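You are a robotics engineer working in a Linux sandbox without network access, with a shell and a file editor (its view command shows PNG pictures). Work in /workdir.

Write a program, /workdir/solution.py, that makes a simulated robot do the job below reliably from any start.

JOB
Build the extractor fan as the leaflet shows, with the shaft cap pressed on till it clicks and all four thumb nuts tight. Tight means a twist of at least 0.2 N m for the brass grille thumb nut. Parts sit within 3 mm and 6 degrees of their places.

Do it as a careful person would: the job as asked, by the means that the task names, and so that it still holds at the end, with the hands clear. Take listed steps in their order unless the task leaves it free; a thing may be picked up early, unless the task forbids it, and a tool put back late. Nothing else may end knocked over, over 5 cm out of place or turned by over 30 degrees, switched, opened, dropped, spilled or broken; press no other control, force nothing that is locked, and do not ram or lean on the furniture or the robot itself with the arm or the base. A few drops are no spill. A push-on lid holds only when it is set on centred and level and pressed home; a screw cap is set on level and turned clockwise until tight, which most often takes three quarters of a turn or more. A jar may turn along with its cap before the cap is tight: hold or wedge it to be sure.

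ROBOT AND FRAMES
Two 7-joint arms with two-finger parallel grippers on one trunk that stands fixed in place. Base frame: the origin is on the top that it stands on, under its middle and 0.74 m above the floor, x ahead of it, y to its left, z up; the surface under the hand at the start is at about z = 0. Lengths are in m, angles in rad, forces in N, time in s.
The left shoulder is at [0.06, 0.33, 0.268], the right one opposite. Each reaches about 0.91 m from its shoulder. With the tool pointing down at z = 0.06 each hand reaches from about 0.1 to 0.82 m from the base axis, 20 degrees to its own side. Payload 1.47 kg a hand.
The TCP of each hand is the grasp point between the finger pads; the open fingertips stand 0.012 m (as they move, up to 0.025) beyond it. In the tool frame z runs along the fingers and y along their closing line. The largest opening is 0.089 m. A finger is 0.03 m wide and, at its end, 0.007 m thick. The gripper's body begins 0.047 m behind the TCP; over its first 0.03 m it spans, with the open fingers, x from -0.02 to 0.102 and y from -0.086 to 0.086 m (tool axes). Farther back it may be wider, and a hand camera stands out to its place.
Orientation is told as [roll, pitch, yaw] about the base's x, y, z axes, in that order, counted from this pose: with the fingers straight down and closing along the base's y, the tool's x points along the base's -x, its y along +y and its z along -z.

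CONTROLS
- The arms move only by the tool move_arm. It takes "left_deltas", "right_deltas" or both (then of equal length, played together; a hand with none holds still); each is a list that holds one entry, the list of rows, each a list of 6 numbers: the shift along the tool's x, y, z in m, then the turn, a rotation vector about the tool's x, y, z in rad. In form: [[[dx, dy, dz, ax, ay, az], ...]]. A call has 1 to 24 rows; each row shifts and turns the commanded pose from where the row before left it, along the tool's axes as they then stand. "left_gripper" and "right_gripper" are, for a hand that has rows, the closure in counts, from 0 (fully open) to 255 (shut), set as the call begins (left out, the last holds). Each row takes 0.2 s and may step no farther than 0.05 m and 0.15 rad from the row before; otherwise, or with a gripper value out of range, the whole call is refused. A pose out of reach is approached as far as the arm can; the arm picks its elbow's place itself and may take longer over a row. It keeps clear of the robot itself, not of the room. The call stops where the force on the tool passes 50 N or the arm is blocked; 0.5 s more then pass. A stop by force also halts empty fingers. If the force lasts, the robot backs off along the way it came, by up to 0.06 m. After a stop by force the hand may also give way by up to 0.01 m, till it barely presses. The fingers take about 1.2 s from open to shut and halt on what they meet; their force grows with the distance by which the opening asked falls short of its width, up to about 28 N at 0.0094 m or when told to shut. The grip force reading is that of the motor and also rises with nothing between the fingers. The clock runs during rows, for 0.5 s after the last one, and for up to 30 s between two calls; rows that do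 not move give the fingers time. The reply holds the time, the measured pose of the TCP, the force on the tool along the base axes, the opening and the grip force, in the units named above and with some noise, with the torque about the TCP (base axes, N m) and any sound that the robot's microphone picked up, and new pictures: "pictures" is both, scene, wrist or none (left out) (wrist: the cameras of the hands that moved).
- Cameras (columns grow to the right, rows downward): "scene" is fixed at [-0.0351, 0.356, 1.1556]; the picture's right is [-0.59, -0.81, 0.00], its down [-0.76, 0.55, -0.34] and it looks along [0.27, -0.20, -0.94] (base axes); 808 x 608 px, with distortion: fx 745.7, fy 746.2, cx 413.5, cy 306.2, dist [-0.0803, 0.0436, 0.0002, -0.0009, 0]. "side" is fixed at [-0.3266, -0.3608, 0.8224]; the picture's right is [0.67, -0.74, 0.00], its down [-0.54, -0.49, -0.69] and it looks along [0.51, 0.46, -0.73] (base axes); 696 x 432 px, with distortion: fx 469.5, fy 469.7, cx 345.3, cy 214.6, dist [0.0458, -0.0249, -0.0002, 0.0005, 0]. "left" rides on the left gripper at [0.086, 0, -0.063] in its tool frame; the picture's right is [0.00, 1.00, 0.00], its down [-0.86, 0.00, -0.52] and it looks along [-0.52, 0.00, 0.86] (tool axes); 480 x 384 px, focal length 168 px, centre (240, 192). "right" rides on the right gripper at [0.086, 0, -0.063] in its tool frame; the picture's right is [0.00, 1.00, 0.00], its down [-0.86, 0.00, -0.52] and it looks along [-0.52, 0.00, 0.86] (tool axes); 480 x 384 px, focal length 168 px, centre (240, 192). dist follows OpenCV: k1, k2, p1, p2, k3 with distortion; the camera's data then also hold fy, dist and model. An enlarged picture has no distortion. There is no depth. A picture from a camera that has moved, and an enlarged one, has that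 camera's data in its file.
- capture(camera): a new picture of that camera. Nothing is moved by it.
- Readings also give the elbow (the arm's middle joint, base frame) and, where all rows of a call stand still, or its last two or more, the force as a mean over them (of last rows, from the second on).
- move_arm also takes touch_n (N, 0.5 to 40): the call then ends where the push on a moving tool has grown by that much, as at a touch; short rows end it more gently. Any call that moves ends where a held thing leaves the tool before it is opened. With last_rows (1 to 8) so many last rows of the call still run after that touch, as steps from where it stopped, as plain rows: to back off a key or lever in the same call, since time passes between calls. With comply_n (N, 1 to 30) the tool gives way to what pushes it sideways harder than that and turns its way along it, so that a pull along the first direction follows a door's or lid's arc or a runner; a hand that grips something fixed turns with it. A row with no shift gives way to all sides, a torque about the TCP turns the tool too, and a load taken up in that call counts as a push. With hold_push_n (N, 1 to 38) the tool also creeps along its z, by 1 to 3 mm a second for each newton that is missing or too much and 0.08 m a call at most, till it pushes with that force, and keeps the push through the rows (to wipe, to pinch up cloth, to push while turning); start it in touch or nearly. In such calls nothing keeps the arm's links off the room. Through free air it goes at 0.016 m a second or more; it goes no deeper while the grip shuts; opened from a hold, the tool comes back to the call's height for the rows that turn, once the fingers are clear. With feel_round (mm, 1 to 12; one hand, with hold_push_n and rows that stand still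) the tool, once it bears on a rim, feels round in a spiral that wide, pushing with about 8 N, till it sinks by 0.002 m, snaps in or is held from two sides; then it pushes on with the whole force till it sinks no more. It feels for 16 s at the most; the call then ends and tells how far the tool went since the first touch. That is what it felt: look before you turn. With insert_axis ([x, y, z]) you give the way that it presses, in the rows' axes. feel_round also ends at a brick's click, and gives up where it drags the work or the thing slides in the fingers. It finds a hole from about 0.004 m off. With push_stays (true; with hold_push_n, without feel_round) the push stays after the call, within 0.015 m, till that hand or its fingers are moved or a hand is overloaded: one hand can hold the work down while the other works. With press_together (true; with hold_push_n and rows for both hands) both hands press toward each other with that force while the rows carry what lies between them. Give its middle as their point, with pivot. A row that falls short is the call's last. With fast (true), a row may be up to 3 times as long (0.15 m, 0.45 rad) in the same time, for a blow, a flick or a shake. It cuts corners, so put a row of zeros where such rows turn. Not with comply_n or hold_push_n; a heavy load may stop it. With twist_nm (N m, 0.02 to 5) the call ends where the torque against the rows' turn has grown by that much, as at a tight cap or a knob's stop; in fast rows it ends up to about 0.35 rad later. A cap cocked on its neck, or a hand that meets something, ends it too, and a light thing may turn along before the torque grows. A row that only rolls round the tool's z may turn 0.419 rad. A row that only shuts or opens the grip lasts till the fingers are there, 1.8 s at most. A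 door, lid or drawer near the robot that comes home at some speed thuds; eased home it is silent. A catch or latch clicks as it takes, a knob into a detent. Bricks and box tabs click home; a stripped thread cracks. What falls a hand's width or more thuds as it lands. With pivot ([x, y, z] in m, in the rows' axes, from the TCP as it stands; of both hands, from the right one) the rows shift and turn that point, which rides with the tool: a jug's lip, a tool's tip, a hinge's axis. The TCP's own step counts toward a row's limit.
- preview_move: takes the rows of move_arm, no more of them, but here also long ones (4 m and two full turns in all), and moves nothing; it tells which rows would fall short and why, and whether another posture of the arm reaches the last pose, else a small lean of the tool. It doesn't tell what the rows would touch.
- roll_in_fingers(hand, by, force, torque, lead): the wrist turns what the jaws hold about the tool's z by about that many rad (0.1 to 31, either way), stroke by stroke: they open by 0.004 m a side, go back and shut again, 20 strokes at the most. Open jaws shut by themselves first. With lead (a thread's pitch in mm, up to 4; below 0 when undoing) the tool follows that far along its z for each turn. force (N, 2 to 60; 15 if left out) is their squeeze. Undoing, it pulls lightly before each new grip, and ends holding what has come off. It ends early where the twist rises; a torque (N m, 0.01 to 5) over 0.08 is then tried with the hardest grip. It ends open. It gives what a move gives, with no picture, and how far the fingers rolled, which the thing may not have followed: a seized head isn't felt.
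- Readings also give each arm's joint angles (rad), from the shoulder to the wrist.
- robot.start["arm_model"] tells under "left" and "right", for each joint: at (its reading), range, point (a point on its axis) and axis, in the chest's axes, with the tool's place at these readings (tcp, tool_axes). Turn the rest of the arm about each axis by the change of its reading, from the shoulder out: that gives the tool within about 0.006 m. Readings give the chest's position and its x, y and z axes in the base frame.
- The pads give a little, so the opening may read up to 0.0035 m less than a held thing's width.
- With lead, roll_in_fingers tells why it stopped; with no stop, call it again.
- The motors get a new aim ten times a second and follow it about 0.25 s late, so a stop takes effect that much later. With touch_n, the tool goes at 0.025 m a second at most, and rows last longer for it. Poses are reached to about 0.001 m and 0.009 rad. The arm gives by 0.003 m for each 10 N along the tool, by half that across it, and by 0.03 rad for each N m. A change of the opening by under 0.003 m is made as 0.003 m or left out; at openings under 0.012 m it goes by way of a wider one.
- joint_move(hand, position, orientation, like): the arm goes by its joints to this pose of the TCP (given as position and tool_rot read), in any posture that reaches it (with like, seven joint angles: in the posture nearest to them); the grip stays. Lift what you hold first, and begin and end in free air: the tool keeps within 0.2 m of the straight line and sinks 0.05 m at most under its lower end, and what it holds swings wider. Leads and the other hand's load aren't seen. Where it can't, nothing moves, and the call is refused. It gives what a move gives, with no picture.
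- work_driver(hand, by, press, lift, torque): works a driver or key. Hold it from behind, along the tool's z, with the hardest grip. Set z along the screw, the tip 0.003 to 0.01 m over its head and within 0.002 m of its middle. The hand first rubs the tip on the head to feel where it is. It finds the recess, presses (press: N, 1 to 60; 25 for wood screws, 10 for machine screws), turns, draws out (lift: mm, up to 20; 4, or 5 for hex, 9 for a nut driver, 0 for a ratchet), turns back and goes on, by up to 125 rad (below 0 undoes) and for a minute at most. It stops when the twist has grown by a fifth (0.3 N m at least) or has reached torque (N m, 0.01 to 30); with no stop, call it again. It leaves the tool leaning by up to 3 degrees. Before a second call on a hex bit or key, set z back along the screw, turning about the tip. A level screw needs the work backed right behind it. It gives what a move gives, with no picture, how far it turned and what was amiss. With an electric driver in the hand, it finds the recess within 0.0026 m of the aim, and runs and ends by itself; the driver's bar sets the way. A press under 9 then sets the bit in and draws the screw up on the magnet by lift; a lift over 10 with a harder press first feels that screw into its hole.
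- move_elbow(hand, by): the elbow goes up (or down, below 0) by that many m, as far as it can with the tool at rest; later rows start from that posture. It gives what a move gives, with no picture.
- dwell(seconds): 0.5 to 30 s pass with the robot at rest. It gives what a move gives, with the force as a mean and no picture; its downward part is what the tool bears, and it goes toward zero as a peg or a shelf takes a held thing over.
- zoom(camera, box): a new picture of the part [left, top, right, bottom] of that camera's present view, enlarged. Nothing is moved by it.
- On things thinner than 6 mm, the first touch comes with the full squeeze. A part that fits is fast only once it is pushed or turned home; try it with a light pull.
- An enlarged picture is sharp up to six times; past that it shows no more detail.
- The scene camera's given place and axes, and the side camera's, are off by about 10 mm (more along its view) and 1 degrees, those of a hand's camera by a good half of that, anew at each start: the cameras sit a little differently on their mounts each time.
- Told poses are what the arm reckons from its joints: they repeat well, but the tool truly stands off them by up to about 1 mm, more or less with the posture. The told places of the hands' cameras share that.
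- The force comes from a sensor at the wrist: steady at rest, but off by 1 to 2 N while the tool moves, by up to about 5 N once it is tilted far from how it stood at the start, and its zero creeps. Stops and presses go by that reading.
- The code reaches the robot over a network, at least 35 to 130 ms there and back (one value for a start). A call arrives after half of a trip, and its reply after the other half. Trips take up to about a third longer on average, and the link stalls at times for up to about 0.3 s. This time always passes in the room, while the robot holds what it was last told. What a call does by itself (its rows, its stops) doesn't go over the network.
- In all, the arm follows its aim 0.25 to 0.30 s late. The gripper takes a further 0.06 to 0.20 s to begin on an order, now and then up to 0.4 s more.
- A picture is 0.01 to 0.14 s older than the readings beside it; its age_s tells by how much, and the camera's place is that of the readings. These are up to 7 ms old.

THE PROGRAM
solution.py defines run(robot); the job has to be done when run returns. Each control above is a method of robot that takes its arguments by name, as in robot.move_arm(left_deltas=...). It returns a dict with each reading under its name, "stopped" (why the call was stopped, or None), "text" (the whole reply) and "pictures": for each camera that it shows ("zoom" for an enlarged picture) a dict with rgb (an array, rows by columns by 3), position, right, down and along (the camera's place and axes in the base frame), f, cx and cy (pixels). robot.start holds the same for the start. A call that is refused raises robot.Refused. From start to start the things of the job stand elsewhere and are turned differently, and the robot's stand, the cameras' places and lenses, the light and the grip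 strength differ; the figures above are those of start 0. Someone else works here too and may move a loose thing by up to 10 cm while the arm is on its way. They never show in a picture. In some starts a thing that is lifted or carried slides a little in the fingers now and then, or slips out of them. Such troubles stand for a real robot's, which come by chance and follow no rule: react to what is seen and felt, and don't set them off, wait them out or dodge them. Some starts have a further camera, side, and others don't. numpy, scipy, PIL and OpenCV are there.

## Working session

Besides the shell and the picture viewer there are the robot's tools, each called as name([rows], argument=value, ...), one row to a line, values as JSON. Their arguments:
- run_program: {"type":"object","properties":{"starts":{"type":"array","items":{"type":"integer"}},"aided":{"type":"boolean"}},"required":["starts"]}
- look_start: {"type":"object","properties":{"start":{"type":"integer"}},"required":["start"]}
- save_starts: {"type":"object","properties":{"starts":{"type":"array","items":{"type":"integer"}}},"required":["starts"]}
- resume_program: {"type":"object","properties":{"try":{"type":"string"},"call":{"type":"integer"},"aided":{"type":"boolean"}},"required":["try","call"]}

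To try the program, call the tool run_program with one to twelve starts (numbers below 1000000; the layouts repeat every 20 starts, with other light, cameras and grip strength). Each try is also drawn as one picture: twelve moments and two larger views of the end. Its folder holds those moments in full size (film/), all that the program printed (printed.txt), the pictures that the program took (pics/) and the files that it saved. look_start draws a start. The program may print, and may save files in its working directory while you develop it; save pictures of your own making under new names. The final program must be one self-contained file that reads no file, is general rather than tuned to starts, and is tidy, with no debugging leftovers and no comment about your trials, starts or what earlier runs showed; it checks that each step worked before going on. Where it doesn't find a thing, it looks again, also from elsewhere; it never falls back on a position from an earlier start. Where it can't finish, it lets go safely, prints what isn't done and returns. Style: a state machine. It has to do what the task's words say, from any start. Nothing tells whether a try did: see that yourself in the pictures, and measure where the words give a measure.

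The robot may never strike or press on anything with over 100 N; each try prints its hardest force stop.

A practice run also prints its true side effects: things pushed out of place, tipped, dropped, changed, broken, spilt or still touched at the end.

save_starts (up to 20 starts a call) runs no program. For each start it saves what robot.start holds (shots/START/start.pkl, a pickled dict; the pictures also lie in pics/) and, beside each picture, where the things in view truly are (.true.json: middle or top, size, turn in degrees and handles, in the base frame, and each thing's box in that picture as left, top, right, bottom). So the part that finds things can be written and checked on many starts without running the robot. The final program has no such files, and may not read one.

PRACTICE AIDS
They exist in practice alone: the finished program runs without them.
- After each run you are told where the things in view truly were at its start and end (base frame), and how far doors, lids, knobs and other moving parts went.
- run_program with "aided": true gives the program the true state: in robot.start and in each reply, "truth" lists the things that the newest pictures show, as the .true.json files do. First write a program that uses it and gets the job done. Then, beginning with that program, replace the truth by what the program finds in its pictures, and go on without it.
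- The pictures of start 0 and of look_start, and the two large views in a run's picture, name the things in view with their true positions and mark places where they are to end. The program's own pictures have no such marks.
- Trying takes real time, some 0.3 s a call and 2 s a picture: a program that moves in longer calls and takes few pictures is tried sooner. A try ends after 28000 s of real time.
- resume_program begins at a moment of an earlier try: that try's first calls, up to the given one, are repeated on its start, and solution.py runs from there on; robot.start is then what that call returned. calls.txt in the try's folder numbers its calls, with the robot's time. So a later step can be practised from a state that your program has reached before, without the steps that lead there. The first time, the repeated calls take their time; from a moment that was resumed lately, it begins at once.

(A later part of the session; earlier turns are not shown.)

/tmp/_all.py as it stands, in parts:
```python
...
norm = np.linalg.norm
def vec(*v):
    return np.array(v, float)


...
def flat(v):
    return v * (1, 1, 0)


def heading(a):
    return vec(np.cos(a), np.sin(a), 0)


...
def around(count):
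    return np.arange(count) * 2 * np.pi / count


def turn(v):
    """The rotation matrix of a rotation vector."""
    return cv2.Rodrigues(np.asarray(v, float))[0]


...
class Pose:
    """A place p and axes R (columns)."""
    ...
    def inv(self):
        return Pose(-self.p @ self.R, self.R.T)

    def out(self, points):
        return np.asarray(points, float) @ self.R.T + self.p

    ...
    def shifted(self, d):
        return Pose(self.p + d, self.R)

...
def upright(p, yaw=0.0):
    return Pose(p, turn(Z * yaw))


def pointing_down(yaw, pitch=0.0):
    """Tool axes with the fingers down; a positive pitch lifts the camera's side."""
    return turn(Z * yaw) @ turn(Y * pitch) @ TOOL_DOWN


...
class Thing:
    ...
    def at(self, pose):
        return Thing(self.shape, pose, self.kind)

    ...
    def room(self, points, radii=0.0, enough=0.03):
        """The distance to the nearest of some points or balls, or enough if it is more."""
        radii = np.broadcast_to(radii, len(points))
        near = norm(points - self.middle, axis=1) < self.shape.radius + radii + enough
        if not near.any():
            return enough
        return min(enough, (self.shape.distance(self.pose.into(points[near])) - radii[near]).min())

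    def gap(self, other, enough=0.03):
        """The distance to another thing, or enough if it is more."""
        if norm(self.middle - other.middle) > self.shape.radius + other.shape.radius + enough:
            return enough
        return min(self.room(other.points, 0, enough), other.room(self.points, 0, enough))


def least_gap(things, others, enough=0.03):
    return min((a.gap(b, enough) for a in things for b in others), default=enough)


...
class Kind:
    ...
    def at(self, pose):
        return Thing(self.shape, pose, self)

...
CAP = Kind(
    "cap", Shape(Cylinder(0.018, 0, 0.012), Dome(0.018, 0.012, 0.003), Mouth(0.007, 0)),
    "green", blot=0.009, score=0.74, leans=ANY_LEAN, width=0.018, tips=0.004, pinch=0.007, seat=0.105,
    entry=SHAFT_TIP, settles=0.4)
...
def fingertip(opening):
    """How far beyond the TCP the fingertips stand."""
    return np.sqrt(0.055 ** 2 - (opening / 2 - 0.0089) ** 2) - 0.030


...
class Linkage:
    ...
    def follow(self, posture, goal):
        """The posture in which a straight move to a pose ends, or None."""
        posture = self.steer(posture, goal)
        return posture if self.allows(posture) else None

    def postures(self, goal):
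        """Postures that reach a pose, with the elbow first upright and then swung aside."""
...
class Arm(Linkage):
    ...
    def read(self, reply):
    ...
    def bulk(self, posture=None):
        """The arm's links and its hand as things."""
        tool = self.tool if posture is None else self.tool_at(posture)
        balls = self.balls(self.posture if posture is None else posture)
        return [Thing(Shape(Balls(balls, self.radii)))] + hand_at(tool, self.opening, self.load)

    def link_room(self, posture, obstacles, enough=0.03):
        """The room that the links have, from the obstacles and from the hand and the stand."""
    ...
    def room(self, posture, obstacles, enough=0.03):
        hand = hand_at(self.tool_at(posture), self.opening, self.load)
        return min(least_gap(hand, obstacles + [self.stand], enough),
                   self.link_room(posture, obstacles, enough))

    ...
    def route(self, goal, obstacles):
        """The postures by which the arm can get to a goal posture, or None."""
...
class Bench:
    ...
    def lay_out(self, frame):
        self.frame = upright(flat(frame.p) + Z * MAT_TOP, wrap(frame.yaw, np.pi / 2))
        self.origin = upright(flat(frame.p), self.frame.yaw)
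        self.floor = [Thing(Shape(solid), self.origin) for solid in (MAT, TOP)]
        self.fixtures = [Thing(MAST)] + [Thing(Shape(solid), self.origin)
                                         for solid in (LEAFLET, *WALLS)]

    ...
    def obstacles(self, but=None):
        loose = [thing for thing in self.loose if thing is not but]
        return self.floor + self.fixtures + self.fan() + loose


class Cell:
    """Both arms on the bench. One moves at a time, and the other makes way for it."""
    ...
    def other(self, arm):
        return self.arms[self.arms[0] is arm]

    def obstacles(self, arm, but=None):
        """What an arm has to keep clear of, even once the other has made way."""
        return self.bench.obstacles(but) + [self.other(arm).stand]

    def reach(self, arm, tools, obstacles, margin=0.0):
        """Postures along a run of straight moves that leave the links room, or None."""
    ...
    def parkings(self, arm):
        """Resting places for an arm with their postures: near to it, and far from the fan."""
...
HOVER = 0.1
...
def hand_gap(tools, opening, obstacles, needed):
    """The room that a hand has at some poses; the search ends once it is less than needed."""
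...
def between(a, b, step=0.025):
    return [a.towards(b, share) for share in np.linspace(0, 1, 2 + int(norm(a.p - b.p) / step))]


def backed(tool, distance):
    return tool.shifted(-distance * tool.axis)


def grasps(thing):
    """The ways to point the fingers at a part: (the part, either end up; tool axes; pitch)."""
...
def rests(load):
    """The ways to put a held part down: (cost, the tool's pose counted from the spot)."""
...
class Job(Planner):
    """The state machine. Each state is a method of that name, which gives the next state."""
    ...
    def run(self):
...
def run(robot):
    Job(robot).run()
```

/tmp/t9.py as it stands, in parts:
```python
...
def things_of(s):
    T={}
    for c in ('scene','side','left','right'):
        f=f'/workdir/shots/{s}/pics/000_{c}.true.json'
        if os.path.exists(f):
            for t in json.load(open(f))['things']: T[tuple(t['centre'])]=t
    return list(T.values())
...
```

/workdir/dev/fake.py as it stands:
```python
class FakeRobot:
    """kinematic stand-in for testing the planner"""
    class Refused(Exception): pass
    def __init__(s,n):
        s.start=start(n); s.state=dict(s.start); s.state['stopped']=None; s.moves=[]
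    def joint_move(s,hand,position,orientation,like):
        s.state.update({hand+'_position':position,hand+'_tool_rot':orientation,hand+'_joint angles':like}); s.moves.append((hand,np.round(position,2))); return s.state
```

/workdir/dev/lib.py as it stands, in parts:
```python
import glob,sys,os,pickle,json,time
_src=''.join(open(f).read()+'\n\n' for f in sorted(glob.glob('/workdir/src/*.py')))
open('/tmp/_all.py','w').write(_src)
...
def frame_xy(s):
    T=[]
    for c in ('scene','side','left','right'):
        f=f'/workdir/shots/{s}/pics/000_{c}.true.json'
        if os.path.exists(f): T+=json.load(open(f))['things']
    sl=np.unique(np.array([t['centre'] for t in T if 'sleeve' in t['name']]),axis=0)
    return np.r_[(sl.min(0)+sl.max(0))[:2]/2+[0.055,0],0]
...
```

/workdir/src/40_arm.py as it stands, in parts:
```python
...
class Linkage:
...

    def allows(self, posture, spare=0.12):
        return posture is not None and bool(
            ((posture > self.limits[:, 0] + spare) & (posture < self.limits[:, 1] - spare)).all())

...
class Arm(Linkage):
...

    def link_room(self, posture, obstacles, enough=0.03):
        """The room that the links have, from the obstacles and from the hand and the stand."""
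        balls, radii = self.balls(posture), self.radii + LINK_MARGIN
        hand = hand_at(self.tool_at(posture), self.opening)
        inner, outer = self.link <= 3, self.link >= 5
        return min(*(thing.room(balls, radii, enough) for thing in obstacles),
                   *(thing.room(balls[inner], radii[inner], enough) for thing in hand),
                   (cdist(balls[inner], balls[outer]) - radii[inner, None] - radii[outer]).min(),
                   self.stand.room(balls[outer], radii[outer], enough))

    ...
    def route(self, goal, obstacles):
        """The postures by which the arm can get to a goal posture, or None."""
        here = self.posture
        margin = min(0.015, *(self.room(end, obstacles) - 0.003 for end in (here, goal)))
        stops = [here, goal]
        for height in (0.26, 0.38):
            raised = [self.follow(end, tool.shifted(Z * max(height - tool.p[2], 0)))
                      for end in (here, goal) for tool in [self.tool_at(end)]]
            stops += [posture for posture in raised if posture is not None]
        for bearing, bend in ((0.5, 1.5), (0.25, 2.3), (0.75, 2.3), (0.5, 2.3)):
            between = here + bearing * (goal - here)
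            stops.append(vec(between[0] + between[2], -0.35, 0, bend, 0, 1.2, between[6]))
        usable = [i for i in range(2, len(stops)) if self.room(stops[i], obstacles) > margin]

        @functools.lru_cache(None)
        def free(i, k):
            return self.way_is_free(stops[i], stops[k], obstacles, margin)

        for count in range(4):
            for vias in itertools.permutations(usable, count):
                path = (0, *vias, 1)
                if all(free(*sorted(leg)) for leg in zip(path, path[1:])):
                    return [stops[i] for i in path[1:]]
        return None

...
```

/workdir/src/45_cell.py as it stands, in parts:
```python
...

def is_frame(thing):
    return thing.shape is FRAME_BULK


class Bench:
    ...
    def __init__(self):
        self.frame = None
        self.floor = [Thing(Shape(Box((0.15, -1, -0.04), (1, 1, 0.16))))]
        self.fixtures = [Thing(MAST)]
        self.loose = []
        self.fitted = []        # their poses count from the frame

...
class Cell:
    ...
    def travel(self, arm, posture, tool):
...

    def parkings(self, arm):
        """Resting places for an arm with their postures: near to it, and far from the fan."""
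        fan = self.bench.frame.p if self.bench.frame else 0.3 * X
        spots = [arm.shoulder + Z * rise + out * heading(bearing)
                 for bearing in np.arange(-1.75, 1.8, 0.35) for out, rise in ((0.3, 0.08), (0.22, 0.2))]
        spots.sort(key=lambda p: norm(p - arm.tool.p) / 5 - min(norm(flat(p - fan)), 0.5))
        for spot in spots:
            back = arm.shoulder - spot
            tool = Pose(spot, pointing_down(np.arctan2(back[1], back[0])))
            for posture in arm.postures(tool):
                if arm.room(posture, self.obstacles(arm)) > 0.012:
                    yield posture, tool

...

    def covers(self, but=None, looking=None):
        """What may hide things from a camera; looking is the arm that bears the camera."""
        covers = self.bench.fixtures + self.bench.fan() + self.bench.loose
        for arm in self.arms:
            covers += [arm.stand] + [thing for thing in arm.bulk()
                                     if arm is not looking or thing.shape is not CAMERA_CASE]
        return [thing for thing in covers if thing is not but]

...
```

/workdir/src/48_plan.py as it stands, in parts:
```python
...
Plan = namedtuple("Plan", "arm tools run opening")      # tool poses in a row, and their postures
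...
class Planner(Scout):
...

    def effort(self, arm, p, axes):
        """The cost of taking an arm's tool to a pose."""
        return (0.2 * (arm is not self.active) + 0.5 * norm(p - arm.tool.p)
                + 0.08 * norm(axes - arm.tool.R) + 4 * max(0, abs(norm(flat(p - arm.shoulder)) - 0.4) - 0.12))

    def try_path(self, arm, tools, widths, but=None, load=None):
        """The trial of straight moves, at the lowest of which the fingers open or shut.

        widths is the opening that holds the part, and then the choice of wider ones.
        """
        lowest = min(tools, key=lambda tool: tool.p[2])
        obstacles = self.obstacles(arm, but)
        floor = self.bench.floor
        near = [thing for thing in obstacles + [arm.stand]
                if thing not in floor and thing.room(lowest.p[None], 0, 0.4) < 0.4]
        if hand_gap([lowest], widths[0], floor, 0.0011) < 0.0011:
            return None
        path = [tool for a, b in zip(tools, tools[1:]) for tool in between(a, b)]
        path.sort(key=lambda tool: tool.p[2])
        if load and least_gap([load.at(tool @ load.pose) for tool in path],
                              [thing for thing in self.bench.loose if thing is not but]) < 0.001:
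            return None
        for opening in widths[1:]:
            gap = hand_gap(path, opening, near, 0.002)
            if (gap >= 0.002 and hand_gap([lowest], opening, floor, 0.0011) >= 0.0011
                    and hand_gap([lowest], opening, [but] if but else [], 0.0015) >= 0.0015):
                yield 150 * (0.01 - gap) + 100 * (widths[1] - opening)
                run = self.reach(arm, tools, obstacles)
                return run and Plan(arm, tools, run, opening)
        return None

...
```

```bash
        views = [self.survey(arm), view]
        for view in views:
            view.covers.append(fit.thing)
        self.locate_fan(views)
        return fit.thing
''')
P
cat > /tmp/t9.py <<'E'
exec(open('/workdir/dev/lib.py').read()); exec(open('/workdir/dev/data.py').read()); exec(open('/workdir/dev/fake.py').read())
# planner test on saved layouts with truth
def things_of(s):
    T={}
    for c in ('scene','side','left','right'):
        f=f'/workdir/shots/{s}/pics/000_{c}.true.json'
        if os.path.exists(f):
            for t in json.load(open(f))['things']: T[tuple(t['centre'])]=t
    return list(T.values())
for s in map(int,sys.argv[1:]):
    r=FakeRobot(s); J=Job(r); b=J.bench; b.lay_out(upright(frame_xy(s)))
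    for t in things_of(s):
        th=true_thing(t)
        if t['tilt']>3:
            k=th.kind; th=k.at(Pose(R=turn(np.radians(t['tilt'])*heading(np.radians(t['yaw'])))@th.pose.R))
            th=th.at(th.pose.shifted(vec(*t['centre'])-th.middle))
            lv=min((0,MAT_TOP),key=lambda z:abs(z-th.foot)); 
            if th.foot<0: th=th.at(th.pose.shifted(-Z*th.foot))
        b.loose.append(th)
    b.fixtures+=[Thing(PEG,x.pose) for x in b.lying(SLEEVE)]
    out=[]; T0=time.time()
    for kind in LEAFLET_ORDER:
        while b.unfitted(kind) and b.lying(kind):
            t0=time.time(); p=J.plan_pick(b.lying(kind)); dt=time.time()-t0
            if not p:
                out.append(f'\n  NOPICK {kind.name} {[x.pose.p.round(3) for x in b.lying(kind)]} {dt:.1f}s\n'); th=b.lying(kind)[0]; b.forget(th); b.fitted.append(kind.at(Pose(b.seat(kind)))); continue
            a=p.plan.arm; a.opening=p.plan.opening
            ok=J.go(a,p.plan.run,p.plan.tools[0]); a.posture,a.tool=p.plan.run[-1],p.plan.tools[-1]
            b.forget(p.thing); a.load=p.load; a.opening=kind.width
            pitch=angle(p.load.pose.axis,-Z); pin=p.load.pose.out(Z*kind.pinch)
            tag=f'{kind.name[:3]}:{a.hand[0]}'+('' if ok else ' NOGO')+(f' p{pitch:.2f} w{p.plan.tools[1].turned(np.zeros(3)).R[2,0]:.2f} al{pin[0]*1e3:.0f} d{(fingertip(kind.width)-pin[2])*1e3:.1f}' if pitch>0.01 or abs(pin[0])>1e-4 else '')+(f' o{p.plan.opening-kind.width:.3f}' if p.plan.opening-kind.width<0.01 else '')+(f' {dt:.1f}s' if dt>2 else '')
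            if p.direct:
                f=J.plan_fit(a,a.load); ok=f and J.go(a,f.run,f.tools[0])
                if not ok: tag+=' NOFIT'
                else: a.posture,a.tool=f.run[1],f.tools[1]
                a.load=None; part=kind.at(b.frame@Pose(b.seat(kind)))
                if kind is NUT:
                    t0=time.time(); q=J.plan_onto(part,part.pose.p+Z*0.0055,NUT_OPENING,True)
                    tag+=f' scr{q.arm.hand[0]}{(len(q.run)-2)*ROLL_STEP:.1f}'+('' if J.go(q.arm,q.run,q.tools[0]) else ' NOGO') if q else ' NOSCREW'
                if kind in PRESS_FITS:
                    q=J.plan_onto(part,part.pose.p+Z*0.02,0.011); tag+='' if q and J.go(q.arm,q.run,q.tools[0]) else ' NOPRESS'
                b.fitted.append(kind.at(Pose(b.seat(kind))))
            else:
                f=J.plan_set_down(a,a.load); ok=f and J.go(a,f.run,f.tools[0]); part=a.load.at(f.tools[1]@a.load.pose)
                tag+=f' SET t{part.pose.tilt:.2f} drop{(part.foot-MAT_TOP)*1e3:.1f}'+('' if ok else ' NOGO'); a.load=None
                b.note(kind.at(upright(flat(part.middle)+Z*MAT_TOP)))
            out.append(tag)
    print(s,f'{time.time()-T0:.0f}s',len(r.moves),' | '.join(out),flush=True)
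E
export OMP_NUM_THREADS=1; (python3 /tmp/t9.py 0 1 2 3 4 5 6 7 8 9 > /tmp/o1 2>&1 & python3 /tmp/t9.py 10 11 12 13 14 15 16 17 18 19 > /tmp/o2 2>&1; wait); cat /tmp/o1 /tmp/o2
```

```text
0 55s 33 fla:l | gro:l | gro:l | gro:r 8.9s NOFIT | gro:l | mot:l | imp:l | cap:l NOGO | sle:l NOGO | sle:l NOGO NOFIT | sle:l p0.15 w0.15 al0 d11.0 16.1s | sle:l NOGO p0.30 w-0.29 al0 d11.0 5.9s | gri:l NOGO | nut:l NOGO scrl6.2 | nut:l NOGO NOFIT scrr5.5 | nut:l p0.15 w-0.15 al-0 d5.0 scrr5.8 NOGO
1 71s 43 fla:l | gro:l | gro:l NOGO | gro:l p0.15 w0.15 al-11 d3.5 6.3s | gro:r p0.30 w0.29 al-11 d3.5 17.3s | mot:l | imp:l | cap:l | sle:l | sle:l | sle:l p0.15 w0.15 al0 d11.0 16.4s | sle:l p0.30 w-0.29 al0 d11.0 5.9s | gri:l | nut:l scrl6.2 | nut:l scrl6.5 | nut:l p0.45 w-0.43 al11 d5.0 13.3s SET t0.00 drop0.0 | nut:l scrr5.8 NOGO
2 29s 45 fla:l | gro:l | gro:l | gro:r NOGO | gro:r NOGO | mot:l | imp:r | cap:r | sle:r | sle:r | sle:l | sle:l p0.15 w-0.15 al0 d11.0 | gri:r | nut:r p0.15 w-0.15 al-0 d5.0 scrr5.8 | nut:r scrr5.5 | nut:l p0.30 w-0.29 al6 d5.0 16.9s scrl6.2
3 12s 50 fla:l | gro:l | gro:l | gro:l | gro:r | mot:l | imp:r | cap:r | sle:r | sle:r | sle:r | sle:l | gri:r | nut:r scrr5.2 | nut:r NOGO scrr6.0 | nut:r NOGO p0.00 w0.00 al6 d5.0 scrr5.5
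4 41s 44 fla:l | gro:l | gro:l | gro:l | gro:r | mot:l | imp:l | 
  NOPICK cap [array([ 0.283, -0.366,  0.009])] 10.0s
 | sle:l | sle:l | sle:l | sle:l p0.15 w0.15 al0 d11.0 | gri:r | nut:l scrl5.5 | nut:r p0.15 w-0.15 al-0 d5.0 2.1s scrr5.5 | nut:l p0.30 w-0.29 al6 d5.0 20.0s scrl6.0
5 10s 45 fla:l | gro:l | gro:l | gro:l | gro:r p0.00 w0.00 al6 d3.5 | mot:l | imp:l | cap:r | sle:r | sle:r | sle:l | sle:l p0.15 w-0.15 al-0 d11.0 | gri:r | nut:r scrr5.8 | nut:r NOGO scrr5.5 | nut:l p0.00 w0.00 al-6 d5.0 scrl6.2
6 37s 43 fla:l | gro:l | gro:l | gro:l | gro:r NOGO p0.00 w0.00 al-6 d3.5 | mot:l | imp:l | 
  NOPICK cap [array([ 0.266, -0.314,  0.009])] 19.5s
 | sle:l | sle:l | sle:l p0.15 w0.15 al0 d11.0 | sle:r | gri:r | nut:l scrl6.0 | nut:l p0.15 w-0.15 al-0 d5.0 2.2s scrl6.0 | nut:l p0.15 w-0.15 al-0 d5.0 scrl6.0
7 12s 51 fla:l | gro:l | gro:l | gro:r | gro:r | mot:l | imp:r | cap:r | sle:r | sle:r | sle:r | sle:l | gri:r | nut:r scrr5.2 | nut:r NOGO scrr6.0 | nut:l p0.15 w-0.15 al-0 d5.0 scrl5.8
8 124s 49 fla:l | gro:l | gro:l | gro:r NOGO | gro:r NOGO p0.75 w-0.01 al11 d3.5 8.4s SET t0.15 drop0.1 | gro:r | mot:l | imp:l | cap:l | sle:l | sle:l | sle:l p0.15 w0.15 al0 d11.0 2.2s | sle:r p0.15 w-0.15 al-0 d11.0 8.2s | gri:r | nut:l scrl6.0 | nut:l p0.30 w-0.29 al6 d5.0 25.7s scrl6.0 | nut:l p0.45 w-0.43 al11 d5.0 68.3s SET t0.00 drop0.0 | nut:l scrl6.5
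9 29s 46 fla:l | gro:l | gro:l | gro:l | gro:r | mot:l | imp:l | cap:l NOGO p0.15 w0.15 al0 d3.0 5.3s | sle:l | sle:l | sle:l p0.15 w-0.15 al0 d11.0 | sle:r p0.15 w-0.15 al-0 d11.0 6.9s | gri:r | nut:l p0.15 w-0.15 al-0 d5.0 scrl6.0 | nut:l p0.15 w-0.15 al-0 d5.0 scrl6.0 | nut:r p0.30 w0.61 al-0 d1.0 2.6s scrr5.8
10 11s 45 fla:l | gro:l | gro:l | gro:l | gro:l | mot:l | imp:l | cap:r | sle:r | sle:r | sle:l | sle:l p0.15 w-0.15 al0 d11.0 | gri:r | nut:r scrr5.8 | nut:r scrr5.5 | nut:l p0.15 w-0.15 al-0 d5.0 scrl6.0
11 19s 48 fla:l | gro:l | gro:l | gro:l | gro:r | mot:l | imp:l | cap:r p0.30 w0.29 al-11 d3.0 3.9s | sle:r | sle:r | sle:r | sle:l | gri:r | nut:r NOGO p0.15 w-0.15 al-0 d5.0 scrr5.5 | nut:r p0.15 w-0.15 al-0 d5.0 scrr5.8 | nut:l p0.00 w0.76 al-11 d1.0 3.1s scrl6.0
12 84s 47 fla:l | gro:l | gro:l | gro:r | gro:r p0.00 w0.00 al11 d3.5 3.2s | mot:l | imp:l | cap:r | sle:r | sle:r | sle:l | sle:l p0.15 w-0.15 al0 d11.0 | gri:r | nut:r scrl5.8 | 
  NOPICK nut [array([0.06 , 0.465, 0.   ]), array([0.187, 0.513, 0.002])] 54.4s
 | nut:l p0.60 w-0.30 al11 d1.0 16.6s SET t0.00 drop0.0 | nut:l scrl6.5
13 20s 47 fla:l | gro:l | gro:l | gro:r | gro:r p0.00 w0.00 al6 d3.5 | mot:l | imp:l | cap:l | sle:l | sle:l | sle:l | sle:r | gri:r | nut:r scrr5.5 | nut:l 2.6s scrl5.5 | nut:r p0.15 w-0.15 al-0 d5.0 7.0s scrr5.5
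14 18s 43 fla:l | gro:l | gro:l | gro:l | gro:l | mot:l | imp:l | cap:r | sle:r | sle:r | sle:l | sle:l p0.15 w-0.15 al-0 d11.0 | gri:r | nut:r scrr6.0 | nut:r p0.15 w0.15 al0 d5.0 scrr5.2 | nut:r p0.15 w-0.15 al-0 d5.0 4.1s NOFIT scrr5.8 NOGO
15 35s 43 fla:l | gro:l | gro:l | gro:l p0.00 w0.00 al-6 d3.5 | gro:r p0.00 w0.00 al-6 d3.5 | mot:l | imp:l | cap:r | sle:r | sle:r | sle:l | sle:l p0.15 w-0.15 al0 d11.0 | gri:r | nut:l scrl5.5 | nut:l NOGO p0.15 w-0.15 al-0 d5.0 10.2s scrl5.5 | nut:l p0.30 w-0.29 al6 d5.0 14.3s scrl6.2
16 9s 43 fla:l | gro:l | gro:l | gro:l | gro:l p0.00 w0.00 al-6 d3.5 | mot:l | imp:l | cap:l NOGO | sle:l | sle:l | sle:l | sle:l p0.15 w-0.15 al0 d11.0 | gri:r | nut:r scrl5.8 | nut:l scrl6.0 | nut:l scrl6.5
17 52s 47 fla:l | gro:l | gro:l | gro:r NOGO 2.0s | gro:r p0.30 w-0.29 al11 d3.5 5.1s | mot:l | imp:l | cap:l | sle:l | sle:l | sle:l p0.15 w-0.15 al0 d11.0 2.1s | sle:l p0.30 w-0.29 al0 d11.0 6.6s | gri:r | nut:l scrl6.0 | nut:l NOGO scrl6.2 | nut:r p0.30 w-0.29 al6 d5.0 26.7s scrr5.8
18 25s 45 fla:l | gro:l | gro:l | gro:l | gro:l p0.00 w0.00 al-6 d3.5 | mot:l | imp:l | cap:r p0.00 w0.00 al-6 d3.0 | sle:r | sle:r | sle:l | sle:l p0.15 w-0.15 al-0 d11.0 | gri:r | nut:r scrr5.8 | nut:l scrl5.8 | nut:l p0.30 w-0.29 al6 d5.0 16.3s scrl6.5
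19 16s 47 fla:l | gro:l | gro:l | gro:l | gro:r | mot:l | imp:l | cap:r | sle:r | sle:r | sle:l | sle:l p0.15 w-0.15 al0 d11.0 | gri:r | nut:r p0.15 w-0.15 al-0 d5.0 scrr5.8 | nut:r scrr5.5 | nut:r p0.15 w0.15 al-0 d5.0 4.7s scrr5.5
```

```bash
cd /workdir; python3 - <<'P'
s=open('/tmp/t9.py').read()
s=s.replace("for s in map(int,sys.argv[1:]):","""_go=Cell.go
def go(self,arm,run,tool):
    ok=_go(self,arm,run,tool)
    if not ok and os.environ.get('DBG'):
        idle=self.other(arm); swept=[t for q in run for t in arm.bulk(q)]
        pk=list(self.parkings(idle)); cl=[p for p in pk if least_gap(swept,idle.bulk(p[0]),0.05)>0.04]
        print('NOGO',arm.hand,'from',arm.tool.p.round(2),arm.posture.round(1),'to',tool.p.round(2),run[0].round(1),'idlegap',round(least_gap(swept,idle.bulk(),0.05),3),'park',len(pk),len(cl),'route alone',arm.route(run[0],self.obstacles(arm)) is not None,'rooms',[round(arm.room(q,self.obstacles(arm)),3) for q in (arm.posture,run[0])],
          'idle',idle.tool.p.round(2),idle.posture.round(1),[(arm.route(run[0],self.obstacles(arm)+idle.bulk(p[0])) is not None, idle.route(p[0],self.obstacles(idle)+arm.bulk()) is not None) for p in cl[:4]])
    return ok
Cell.go=go
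for s in map(int,sys.argv[1:]):""")
open('/tmp/t9.py','w').write(s)
P
export OMP_NUM_THREADS=1 DBG=1; (python3 /tmp/t9.py 0 3 5 16 > /tmp/o1 2>&1 & python3 /tmp/t9.py 2 7 11 14 9 > /tmp/o2 2>&1; wait); cat /tmp/o1 /tmp/o2 | grep ^NOGO
```

```text
NOGO right from [0.1  0.09 0.21] [ 1.5 -0.1  0.   2.3 -0.   1.  -1.7] to [0.27 0.27 0.21] [ 1.2  0.6  0.   1.2 -0.   1.3 -2. ] idlegap -0.04 park 40 0 route alone True rooms [0.03, 0.03] idle [0.01 0.63 0.35] [-1.7 -0.6  0.   2.2  0.   1.5  0. ] []
NOGO left from [0.28 0.21 0.22] [ 0.5 -0.8  0.   2.7  0.   1.2  2.1] to [ 0.19 -0.29  0.13] [1.4 0.7 0.  1.4 0.  1.1 2.9] idlegap -0.04 park 7 0 route alone True rooms [0.03, 0.03] idle [0.1  0.09 0.21] [ 1.5 -0.1  0.   2.3 -0.   1.  -1.7] []
NOGO left from [0.28 0.21 0.22] [ 0.5 -0.8  0.   2.7  0.   1.2  2.1] to [ 0.26 -0.02  0.18] [ 1.1 -0.2  0.   2.4  0.   0.9  2.6] idlegap 0.007 park 7 4 route alone True rooms [0.03, 0.03] idle [0.1  0.09 0.21] [ 1.5 -0.1  0.   2.3 -0.   1.  -1.7] [(True, False), (True, False), (True, False), (True, False)]
NOGO left from [0.34 0.27 0.25] [ 0.3 -0.7 -0.1  2.6 -0.1  1.3  1.8] to [ 0.19 -0.02  0.18] [ 1.2 -0.3  0.   2.5  0.   0.9  2.8] idlegap -0.032 park 7 5 route alone True rooms [0.03, 0.03] idle [0.1  0.09 0.21] [ 1.5 -0.1  0.   2.3 -0.   1.  -1.7] [(True, False), (True, False), (True, False), (True, False)]
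NOGO left from [ 0.19 -0.02  0.25] [ 1.2 -0.3  0.   2.3  0.   1.2  2.8] to [0.22 0.1  0.25] [ 1.  -0.7  0.   2.6  0.   1.3  2.5] idlegap 0.024 park 7 5 route alone True rooms [0.03, 0.03] idle [0.1  0.09 0.21] [ 1.5 -0.1  0.   2.3 -0.   1.  -1.7] [(True, False), (True, False), (True, False), (True, False)]
NOGO left from [0.22 0.27 0.25] [ 0.6 -1.  -0.1  2.7 -0.1  1.6  2.6] to [0.19 0.47 0.18] [-1.8 -1.   0.7  2.7  0.6  1.6 -0. ] idlegap -0.039 park 7 6 route alone True rooms [0.03, 0.03] idle [0.1  0.09 0.21] [ 1.5 -0.1  0.   2.3 -0.   1.  -1.7] [(True, False), (True, False), (True, False), (True, False)]
NOGO left from [0.34 0.16 0.25] [ 0.5 -0.7 -0.   2.7  0.2  1.   2.5] to [ 0.38 -0.09  0.14] [0.9 0.3 0.  1.9 0.  0.9 2.5] idlegap 0.015 park 7 5 route alone True rooms [0.03, 0.03] idle [0.1  0.09 0.21] [ 1.5 -0.1  0.   2.3 -0.   1.  -1.7] [(True, False), (True, False), (True, False), (True, False)]
NOGO left from [0.28 0.21 0.21] [ 0.6 -0.8 -0.1  2.7 -0.1  1.2  2.1] to [ 0.24 -0.07  0.14] [1.2 0.  0.  2.3 0.  0.8 2.7] idlegap -0.029 park 7 4 route alone True rooms [0.03, 0.03] idle [0.1  0.09 0.21] [ 1.5 -0.1  0.   2.3 -0.   1.  -1.7] [(True, False), (True, False), (True, False), (True, False)]
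NOGO left from [0.34 0.27 0.22] [ 0.2 -0.6  0.   2.6  0.   1.1  1.8] to [ 0.21 -0.14  0.14] [1.3 0.2 0.  2.1 0.  0.9 2.8] idlegap -0.034 park 7 3 route alone True rooms [0.03, 0.03] idle [0.1  0.09 0.21] [ 1.5 -0.1  0.   2.3 -0.   1.  -1.7] [(True, False), (True, False), (True, False)]
NOGO left from [ 0.21 -0.14  0.21] [1.3 0.1 0.  2.  0.  1.1 2.8] to [0.23 0.1  0.21] [ 0.9 -0.6  0.   2.7  0.   1.1  2.7] idlegap 0.026 park 7 6 route alone True rooms [0.03, 0.03] idle [0.1  0.09 0.21] [ 1.5 -0.1  0.   2.3 -0.   1.  -1.7] [(True, False), (True, False), (True, False), (True, False)]
NOGO right from [ 0.36 -0.33  0.35] [-1.2 -1.   0.7  2.2  0.6  1.8 -0.7] to [0.22 0.27 0.22] [ 1.3  0.5  0.   1.4 -0.   1.3  1.3] idlegap -0.029 park 40 0 route alone False rooms [0.03, 0.03] idle [0.22 0.27 0.21] [ 0.3 -1.1 -0.1  2.9  0.   1.4  1.3] []
NOGO right from [0.39 0.02 0.22] [ 0.8  0.   0.   2.  -0.   1.1  2.4] to [0.23 0.31 0.14] [ 1.3  0.8  0.   1.2 -0.   1.2 -2.3] idlegap -0.028 park 28 0 route alone True rooms [0.03, 0.03] idle [0.23 0.47 0.47] [-0.7 -0.7  0.   1.9  0.   1.9 -0. ] []
NOGO right from [ 0.27 -0.1   0.22] [ 0.8 -0.5  0.   2.6  0.   1.1 -2.8] to [0.18 0.31 0.13] [ 1.4  0.7  0.   1.3 -0.   1.1  1.4] idlegap -0.025 park 28 0 route alone True rooms [0.03, np.float64(0.015)] idle [0.23 0.47 0.47] [-0.7 -0.7  0.   1.9  0.   1.9 -0. ] []
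NOGO right from [0.39 0.17 0.22] [1.  0.4 0.  1.5 0.  1.2 1. ] to [0.17 0.34 0.13] [1.4 0.8 0.  1.1 0.  1.2 1.4] idlegap -0.036 park 40 0 route alone True rooms [0.03, np.float64(0.008)] idle [0.21 0.59 0.35] [-1.1 -0.6  0.   2.2  0.   1.5  0. ] []
NOGO left from [0.33 0.16 0.22] [ 0.6 -0.5  0.   2.6 -0.   1.1  0.6] to [ 0.22 -0.32  0.13] [1.3 0.8 0.  1.2 0.  1.2 1.3] idlegap -0.034 park 13 0 route alone True rooms [0.03, 0.03] idle [ 0.32 -0.22  0.37] [ 0.6 -0.7 -0.2  2.2 -0.1  1.6 -2.6] []
NOGO right from [ 0.4  -0.31  0.29] [ 1.1 -0.7 -0.8  2.3 -0.5  1.5 -2.6] to [0.14 0.22 0.13] [ 1.4  0.4  0.   1.8  0.   0.9 -1.7] idlegap -0.004 park 40 0 route alone True rooms [np.float64(0.015), 0.03] idle [0.27 0.   0.21] [ 1.7 -0.3 -0.6  2.3 -0.2  1.  -2.8] []
NOGO right from [0.27 0.12 0.21] [ 1.1  0.1  0.   2.  -0.   1.1 -2.1] to [0.2  0.27 0.14] [ 1.3  0.6  0.   1.5  0.   1.  -2.1] idlegap -0.009 park 40 0 route alone True rooms [0.03, np.float64(0.024)] idle [0.21 0.59 0.35] [ 0.2 -1.  -0.7  2.2 -0.6  1.8  0.7] []
NOGO right from [0.39 0.02 0.22] [ 0.8  0.   0.   2.  -0.   1.1  2.4] to [0.1  0.22 0.13] [ 2.1  0.5 -0.7  1.9  0.4  1.   2.8] idlegap -0.042 park 28 0 route alone True rooms [0.03, np.float64(0.016)] idle [0.23 0.47 0.47] [-0.7 -0.7  0.   1.9  0.   1.9 -0. ] []
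NOGO right from [0.28 0.01 0.21] [ 1.  -0.2 -0.   2.3 -0.   1.   2.6] to [0.11 0.22 0.13] [1.5 0.3 0.  2.  0.1 0.7 2.7] idlegap -0.041 park 32 0 route alone True rooms [0.03, np.float64(0.029)] idle [0.29 0.52 0.35] [-0.7 -0.6  0.   2.2 -0.   1.5  0. ] []
NOGO right from [0.2  0.39 0.21] [ 1.2  1.1  0.7  0.5 -0.6  1.5 -2.9] to [0.28 0.21 0.21] [ 1.8  0.4 -0.7  1.7  0.3  1.   2.7] idlegap 0.05 park 40 19 route alone False rooms [0.03, 0.03] idle [0.29 0.52 0.35] [ 0.5 -1.  -0.7  2.2 -0.6  1.8  0.7] [(False, True), (False, True), (False, True), (False, True)]
NOGO right from [0.2  0.39 0.21] [ 1.2  1.1  0.7  0.5 -0.6  1.5 -2.9] to [0.27 0.17 0.22] [ 1.2  0.2  0.   1.8 -0.   1.1  2.7] idlegap 0.05 park 40 10 route alone False rooms [0.03, 0.03] idle [0.29 0.52 0.35] [ 0.5 -1.  -0.7  2.2 -0.6  1.8  0.7] [(False, True), (False, True), (False, False), (False, True)]
NOGO left from [0.28 0.11 0.22] [ 0.8 -0.5  0.   2.6 -0.   1.1  0.8] to [ 0.23 -0.36  0.13] [ 1.4  0.9  0.   1.  -0.1  1.1  0.9] idlegap 0.017 park 22 0 route alone True rooms [0.03, 0.03] idle [ 0.34 -0.43  0.35] [-0.3 -0.6  0.   2.2  0.   1.5  0. ] []
```

```bash
cd /workdir; cat > /tmp/t10.py <<'E'
exec(open('/tmp/t9.py').read().split('for s in map(int')[0])
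r=FakeRobot(8); J=Job(r); b=J.bench; b.lay_out(upright(frame_xy(8)))
a=J.arms[0]; print(a.limits, a.shoulder, b.frame.p)
for s in (4,6,8,12,1,17,2):
    print(s,frame_xy(s),[(t['name'][:9],t['centre'],t['tilt'],t['yaw']) for t in things_of(s) if min(norm(flat(vec(*t['centre'])-x.shoulder)) for x in J.arms)<0.17 or t['tilt']>3])
obs=J.obstacles(a)
for d in (0.1,0.12,0.14,0.16,0.18,0.2,0.22):
    row=[]
    for pitch in (0,0.15,0.3,-0.15,-0.3):
        n=0;best=-1;np_=0
        for yaw in around(12):
            tool=Pose(flat(a.shoulder)+d*heading(0.3)+Z*0.03,pointing_down(yaw,pitch)); tools=[backed(tool,0.1),tool,tool.shifted(Z*0.17)]
            if hand_gap(between(tools[0],tool)+between(tool,tools[2]),0.037,[a.stand],0.002)<0.002: continue
            for q in a.postures(tools[0]):
                np_+=1; rooms=[]
                for t in tools:
                    q=a.follow(q,t)
                    if q is None: rooms.append(-1); break
                    rooms.append(a.link_room(q,obs))
                best=max(best,min(rooms)); n+=min(rooms)>0
        row.append((np_,int(n),round(float(best),3)))
    print(d,row)
E
OMP_NUM_THREADS=1 python3 /tmp/t10.py
```

```text
[[-3.0543  3.0543]
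 [-2.0246  2.0595]
 [-3.0543  3.0543]
 [-0.0524  3.1591]
 [-3.0543  3.0543]
 [-1.6581  3.1067]
 [-3.0543  3.0543]] [0.0603 0.33   0.2681] [0.28  0.11  0.009]
4 [0.33 0.06 0.  ] [('rubber gr', [0.09, 0.171, 0.006], 0, -76.0), ('green sha', [0.284, -0.373, 0.009], 90, 5.0), ('brass gri', [0.215, 0.399, 0.016], 0, 96.0)]
6 [0.28 0.11 0.  ] [('rubber gr', [0.048, 0.229, 0.006], 0, -38.0), ('cream spa', [0.19, 0.34, 0.045], 0, -90.0), ('green sha', [0.266, -0.321, 0.009], 90, -1.0)]
8 [0.28 0.11 0.  ] [('rubber gr', [0.11, 0.215, 0.006], 0, 54.0), ('cream spa', [0.19, 0.34, 0.045], 0, -90.0), ('rubber gr', [0.136, 0.252, 0.009], 42, -95.0), ('brass gri', [0.105, 0.456, 0.007], 0, 110.0)]
12 [0.33 0.16 0.  ] [('brass gri', [0.06, 0.465, 0.007], 0, -12.0), ('brass gri', [0.186, 0.511, 0.009], 19, -24.0)]
1 [0.28 0.21 0.  ] [('rubber gr', [0.211, 0.402, 0.015], 0, -69.0), ('brass gri', [0.131, 0.449, 0.007], 0, -13.0)]
17 [0.28 0.16 0.  ] [('fan motor', [0.378, 0.569, 0.043], 12, 155.0), ('rubber gr', [0.167, 0.315, 0.015], 0, -20.0), ('cream spa', [0.19, 0.39, 0.045], 0, -90.0), ('brass gri', [0.147, 0.407, 0.016], 0, -12.0)]
2 [0.33 0.06 0.  ] [('rubber gr', [0.196, 0.267, 0.015], 0, 121.0), ('rubber gr', [0.137, 0.223, 0.006], 0, 113.0)]
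0.1 [(0, 0, -1.0), (0, 0, -1.0), (0, 0, -1.0), (0, 0, -1.0), (6, 0, -1.0)]
0.12 [(0, 0, -1.0), (0, 0, -1.0), (4, 0, -1.0), (0, 0, -1.0), (13, 0, -1.0)]
0.14 [(0, 0, -1.0), (0, 0, -1.0), (4, 0, -1.0), (6, 0, -1.0), (14, 0, -1.0)]
0.16 [(0, 0, -1.0), (10, 0, -1.0), (14, 1, 0.03), (13, 0, -1.0), (18, 1, 0.03)]
0.18 [(0, 0, -1.0), (13, 0, -1.0), (14, 2, 0.03), (16, 0, -1.0), (19, 7, 0.03)]
0.2 [(23, 0, -1.0), (17, 2, 0.03), (14, 7, 0.03), (20, 3, 0.03), (20, 13, 0.03)]
0.22 [(36, 0, -1.0), (20, 8, 0.03), (18, 10, 0.03), (24, 11, 0.03), (24, 16, 0.03)]
```

```bash
cd /workdir; cat > /tmp/t11.py <<'E'
exec(open('/tmp/t9.py').read().split('for s in map(int')[0])
r=FakeRobot(6); J=Job(r); b=J.bench; b.lay_out(upright(frame_xy(6)))
k=CAP; th=k.at(Pose((0.266,-0.314,0.009),turn(X*np.pi/2))); b.loose=[th]
for part,axes,pitch in grasps(th):
    if abs(axes[2,1])>0.01: continue
    row=[]
    for along in (0,.006,-.006,.011,-.011):
        tool=Pose(part.pose.out(Z*k.pinch)+axes@(along,0,0.003-fingertip(k.width)),axes); load=part.at(tool.inv()@part.pose)
        row.append((round(float(hand_gap([tool],k.width,b.floor,-1)),4),round(float(min(c for c,_ in rests(load))),1)))
    tools=[backed(tool,HOVER),tool,tool.shifted(Z*0.17)]
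    print(round(pitch,2),round(np.arcsin(axes[2,0]),2),row,[J.reach(a,tools,J.obstacles(a,th)) is not None for a in J.arms])
E
OMP_NUM_THREADS=1 python3 /tmp/t11.py
```

```text
1.2 -0.37 [(0.0004, 3.2), (-0.0018, 1.5), (0.0026, 4.0), (-0.0037, 0.1), (0.0044, 4.0)] [False, False]
1.35 -0.22 [(0.0025, 4.0), (0.0012, 1.7), (0.0039, 4.0), (0.0001, 0.6), (0.005, 4.0)] [False, False]
1.5 -0.07 [(0.0048, 4.0), (0.0044, 2.0), (0.0053, 4.0), (0.004, 1.2), (0.0056, 4.0)] [True, False]
1.65 0.07 [(0.0048, 4.0), (0.0053, 4.0), (0.0044, 4.0), (0.0056, 4.0), (0.004, 4.0)] [True, False]
1.8 0.22 [(0.0025, 4.0), (0.0039, 4.0), (0.0012, 4.2), (0.005, 4.0), (0.0001, 4.5)] [True, False]
1.94 0.37 [(0.0004, 4.4), (0.0026, 4.0), (-0.0018, 4.6), (0.0044, 4.0), (-0.0037, 4.9)] [True, True]
2.09 0.52 [(-0.0016, 4.8), (0.0014, 4.1), (-0.0046, 5.5), (0.0039, 4.0), (-0.0071, 6.0)] [True, True]
2.24 0.67 [(-0.0033, 5.4), (0.0004, 4.4), (-0.0071, 6.3), (0.0035, 4.0), (-0.0102, 8.0)] [True, True]
2.39 0.82 [(-0.0048, 5.9), (-0.0004, 4.6), (-0.0092, 8.0), (0.0033, 4.0), (-0.0128, 8.0)] [True, True]
2.54 0.97 [(-0.0059, 6.4), (-0.001, 4.8), (-0.0109, 8.0), (0.0032, 4.0), (-0.015, 8.0)] [True, True]
2.69 1.12 [(-0.0067, 6.7), (-0.0013, 4.9), (-0.0121, 8.0), (0.0032, 4.0), (-0.0166, 8.0)] [False, False]
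2.84 1.27 [(-0.0139, 8.0), (-0.0145, 5.3), (-0.0169, 8.0), (-0.0097, 4.6), (-0.0193, 8.0)] [False, False]
-1.94 -0.37 [(0.0004, 4.4), (-0.0018, 4.6), (0.0026, 4.0), (-0.0037, 4.9), (0.0044, 4.0)] [True, False]
-1.8 -0.22 [(0.0025, 4.0), (0.0012, 4.2), (0.0039, 4.0), (0.0001, 4.5), (0.005, 4.0)] [True, False]
-1.65 -0.07 [(0.0048, 4.0), (0.0044, 4.0), (0.0053, 4.0), (0.004, 4.0), (0.0056, 4.0)] [True, False]
-1.5 0.07 [(0.0048, 4.0), (0.0053, 4.0), (0.0044, 4.0), (0.0056, 4.0), (0.004, 4.0)] [False, False]
-1.35 0.22 [(0.0025, 4.0), (0.0039, 4.0), (0.0012, 4.2), (0.005, 4.0), (0.0001, 4.5)] [False, False]
-1.2 0.37 [(0.0004, 4.4), (0.0026, 4.0), (-0.0018, 4.6), (0.0044, 4.0), (-0.0037, 4.8)] [False, False]
-1.05 0.52 [(-0.0016, 4.7), (0.0014, 4.1), (-0.0046, 5.4), (0.0039, 4.0), (-0.0071, 3.3)] [False, True]
-0.9 0.67 [(-0.0033, 2.3), (0.0004, 4.4), (-0.0071, 1.3), (0.0035, 4.0), (-0.0102, 1.2)] [False, False]
-0.75 0.82 [(-0.0048, 1.8), (-0.0004, 2.5), (-0.0092, 1.0), (0.0033, 3.2), (-0.0128, 0.6)] [False, False]
-0.6 0.97 [(-0.0059, 1.2), (-0.001, 1.7), (-0.0109, 0.7), (0.0032, 2.1), (-0.015, 0.0)] [False, False]
-0.45 1.12 [(-0.0067, 0.9), (-0.0013, 1.2), (-0.0121, 0.5), (0.0032, 1.2), (-0.0166, 0.0)] [False, False]
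-0.3 1.27 [(-0.0112, 0.6), (-0.0055, 0.6), (-0.0169, 0.1), (-0.0007, 0.7), (-0.0193, 0.0)] [False, False]
```

```bash
cd /workdir; cat > dev/ed.py <<'E'
def sub(f,a,b,n=1):
    f='/workdir/src/'+f if not f.startswith('/') else f
    s=open(f).read(); assert s.count(a)>=1,(f,a); assert n!=1 or s.count(a)==1,('many',f,a); open(f,'w').write(s.replace(a,b))
def block(f,a,b,new):
    f='/workdir/src/'+f; s=open(f).read(); i=s.index(a); j=s.index(b,i+1) if b else len(s); open(f,'w').write(s[:i]+new+s[j:])
E
python3 - <<'P'
exec(open('/workdir/dev/ed.py').read())
sub('40_arm.py','spare=0.12','spare=0.06')
block('40_arm.py','        for bearing, bend in ((0.5','        usable =','''        for share, bend in ((0.5, 1.5), (0.25, 2.3), (0.75, 2.3), (0.5, 2.3)):
            mid = here + share * (goal - here)
            stops.append(vec(mid[0] + mid[2], -0.35, 0, bend, 0, 1.2, mid[6]))
        stops += [vec(bearing, -0.5, 0, 2.2, 0, 1.4, end[6]) for bearing, end in
                  itertools.product((0.1, 0.7), (here, goal))]
''')
block('45_cell.py','    def parkings(self','    def covers(self','''    @functools.lru_cache(4)
    def parkings(self, arm, bench_origin):
        """The places where an arm can rest on the bench as it is laid out: (posture, tool)."""
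        found = []
        for bearing, (out, rise) in itertools.product(np.arange(-1.75, 1.8, 0.35),
                                                      ((0.3, 0.08), (0.22, 0.2), (0.42, 0.12))):
            tool = Pose(arm.shoulder + Z * rise + out * heading(bearing), pointing_down(bearing))
            found += [(posture, tool) for posture in itertools.islice(arm.postures(tool), 3)
                      if arm.room(posture, self.obstacles(arm)) > 0.012]
        return found

    def refuges(self, arm, things):
        """An arm's parkings that are clear of some things: near to it and far from the fan first."""
        def cost(parking):
            posture, tool = parking
            return (norm(tool.p - arm.tool.p) / 5 + abs(posture[2]) / 10
                    - min(norm(flat(tool.p - self.bench.origin.p)), 0.5))

        return (parking for parking in sorted(self.parkings(arm, self.bench.origin), key=cost)
                if are_apart(things, arm.bulk(parking[0])))

    def park(self, arm, things):
        return any(self.travel(arm, *parking) for parking in itertools.islice(self.refuges(arm, things), 5))

    def can_make_way(self, arm, run):
        """Whether the other arm can be clear of an arm's run."""
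        idle, swept = self.other(arm), arm.swept(run)
        return are_apart(swept, idle.bulk()) or any(self.refuges(idle, swept))

    def go(self, arm, run, tool):
        """Takes an arm to the first posture of a run, with the other arm clear of all of it."""
        idle, swept = self.other(arm), arm.swept(run)
        if are_apart(swept, idle.bulk()) and self.travel(arm, run[0], tool):
            return True
        for backing_off in (False, True):
            if backing_off and not (any(self.refuges(idle, swept)) and self.park(arm, idle.bulk())):
                break
            for posture, parked in itertools.islice(self.refuges(idle, swept), 4):
                if (arm.route(run[0], self.obstacles(arm) + idle.bulk(posture))
                        and self.travel(idle, posture, parked) and self.travel(arm, run[0], tool)):
                    return True
        return False

''')
sub('45_cell.py','''def is_frame(thing):''','''def are_apart(things, others):
    return all(a.gap(b, 0.03) > 0.025 for a in things for b in others)


def is_frame(thing):''')
sub('45_cell.py','''        self.frame = None
''','''        self.frame, self.origin = None, Pose(0.3 * X)
''')
sub('40_arm.py','''    def link_room(self''','''    def swept(self, run):
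        return [thing for posture in run for thing in self.bulk(posture)]

    def link_room(self''')
f='48_plan.py'
block(f,'    def effort(self','    def try_path','''    def effort(self, arm, p, axes):
        """The cost of taking an arm's tool to a pose."""
        own, other = (norm(flat(p - a.shoulder)) for a in (arm, self.other(arm)))
        return (0.2 * (arm is not self.active) + 0.5 * norm(p - arm.tool.p)
                + 0.08 * norm(axes - arm.tool.R)
                + 4 * max(0, abs(own - 0.4) - 0.15) + 5 * max(0, 0.28 - other))

''')
sub(f,'''                run = self.reach(arm, tools, obstacles)
                return run and Plan(arm, tools, run, opening)
''','''                return Plan(arm, tools, self.workable(arm, tools, obstacles), opening)
''')
sub(f,'''    def try_path(self''','''    def workable(self, arm, tools, obstacles):
        run = self.reach(arm, tools, obstacles)
        return run if run and self.can_make_way(arm, run) else None

    def try_path(self''')
s=open('/workdir/src/'+f).read()
P
sed -n '/def try_path/,/def plan_set_down/p' src/48_plan.py | head -5
```

```text
    def try_path(self, arm, tools, widths, but=None, load=None):
        """The trial of straight moves, at the lowest of which the fingers open or shut.

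        widths is the opening that holds the part, and then the choice of wider ones.
        """
```

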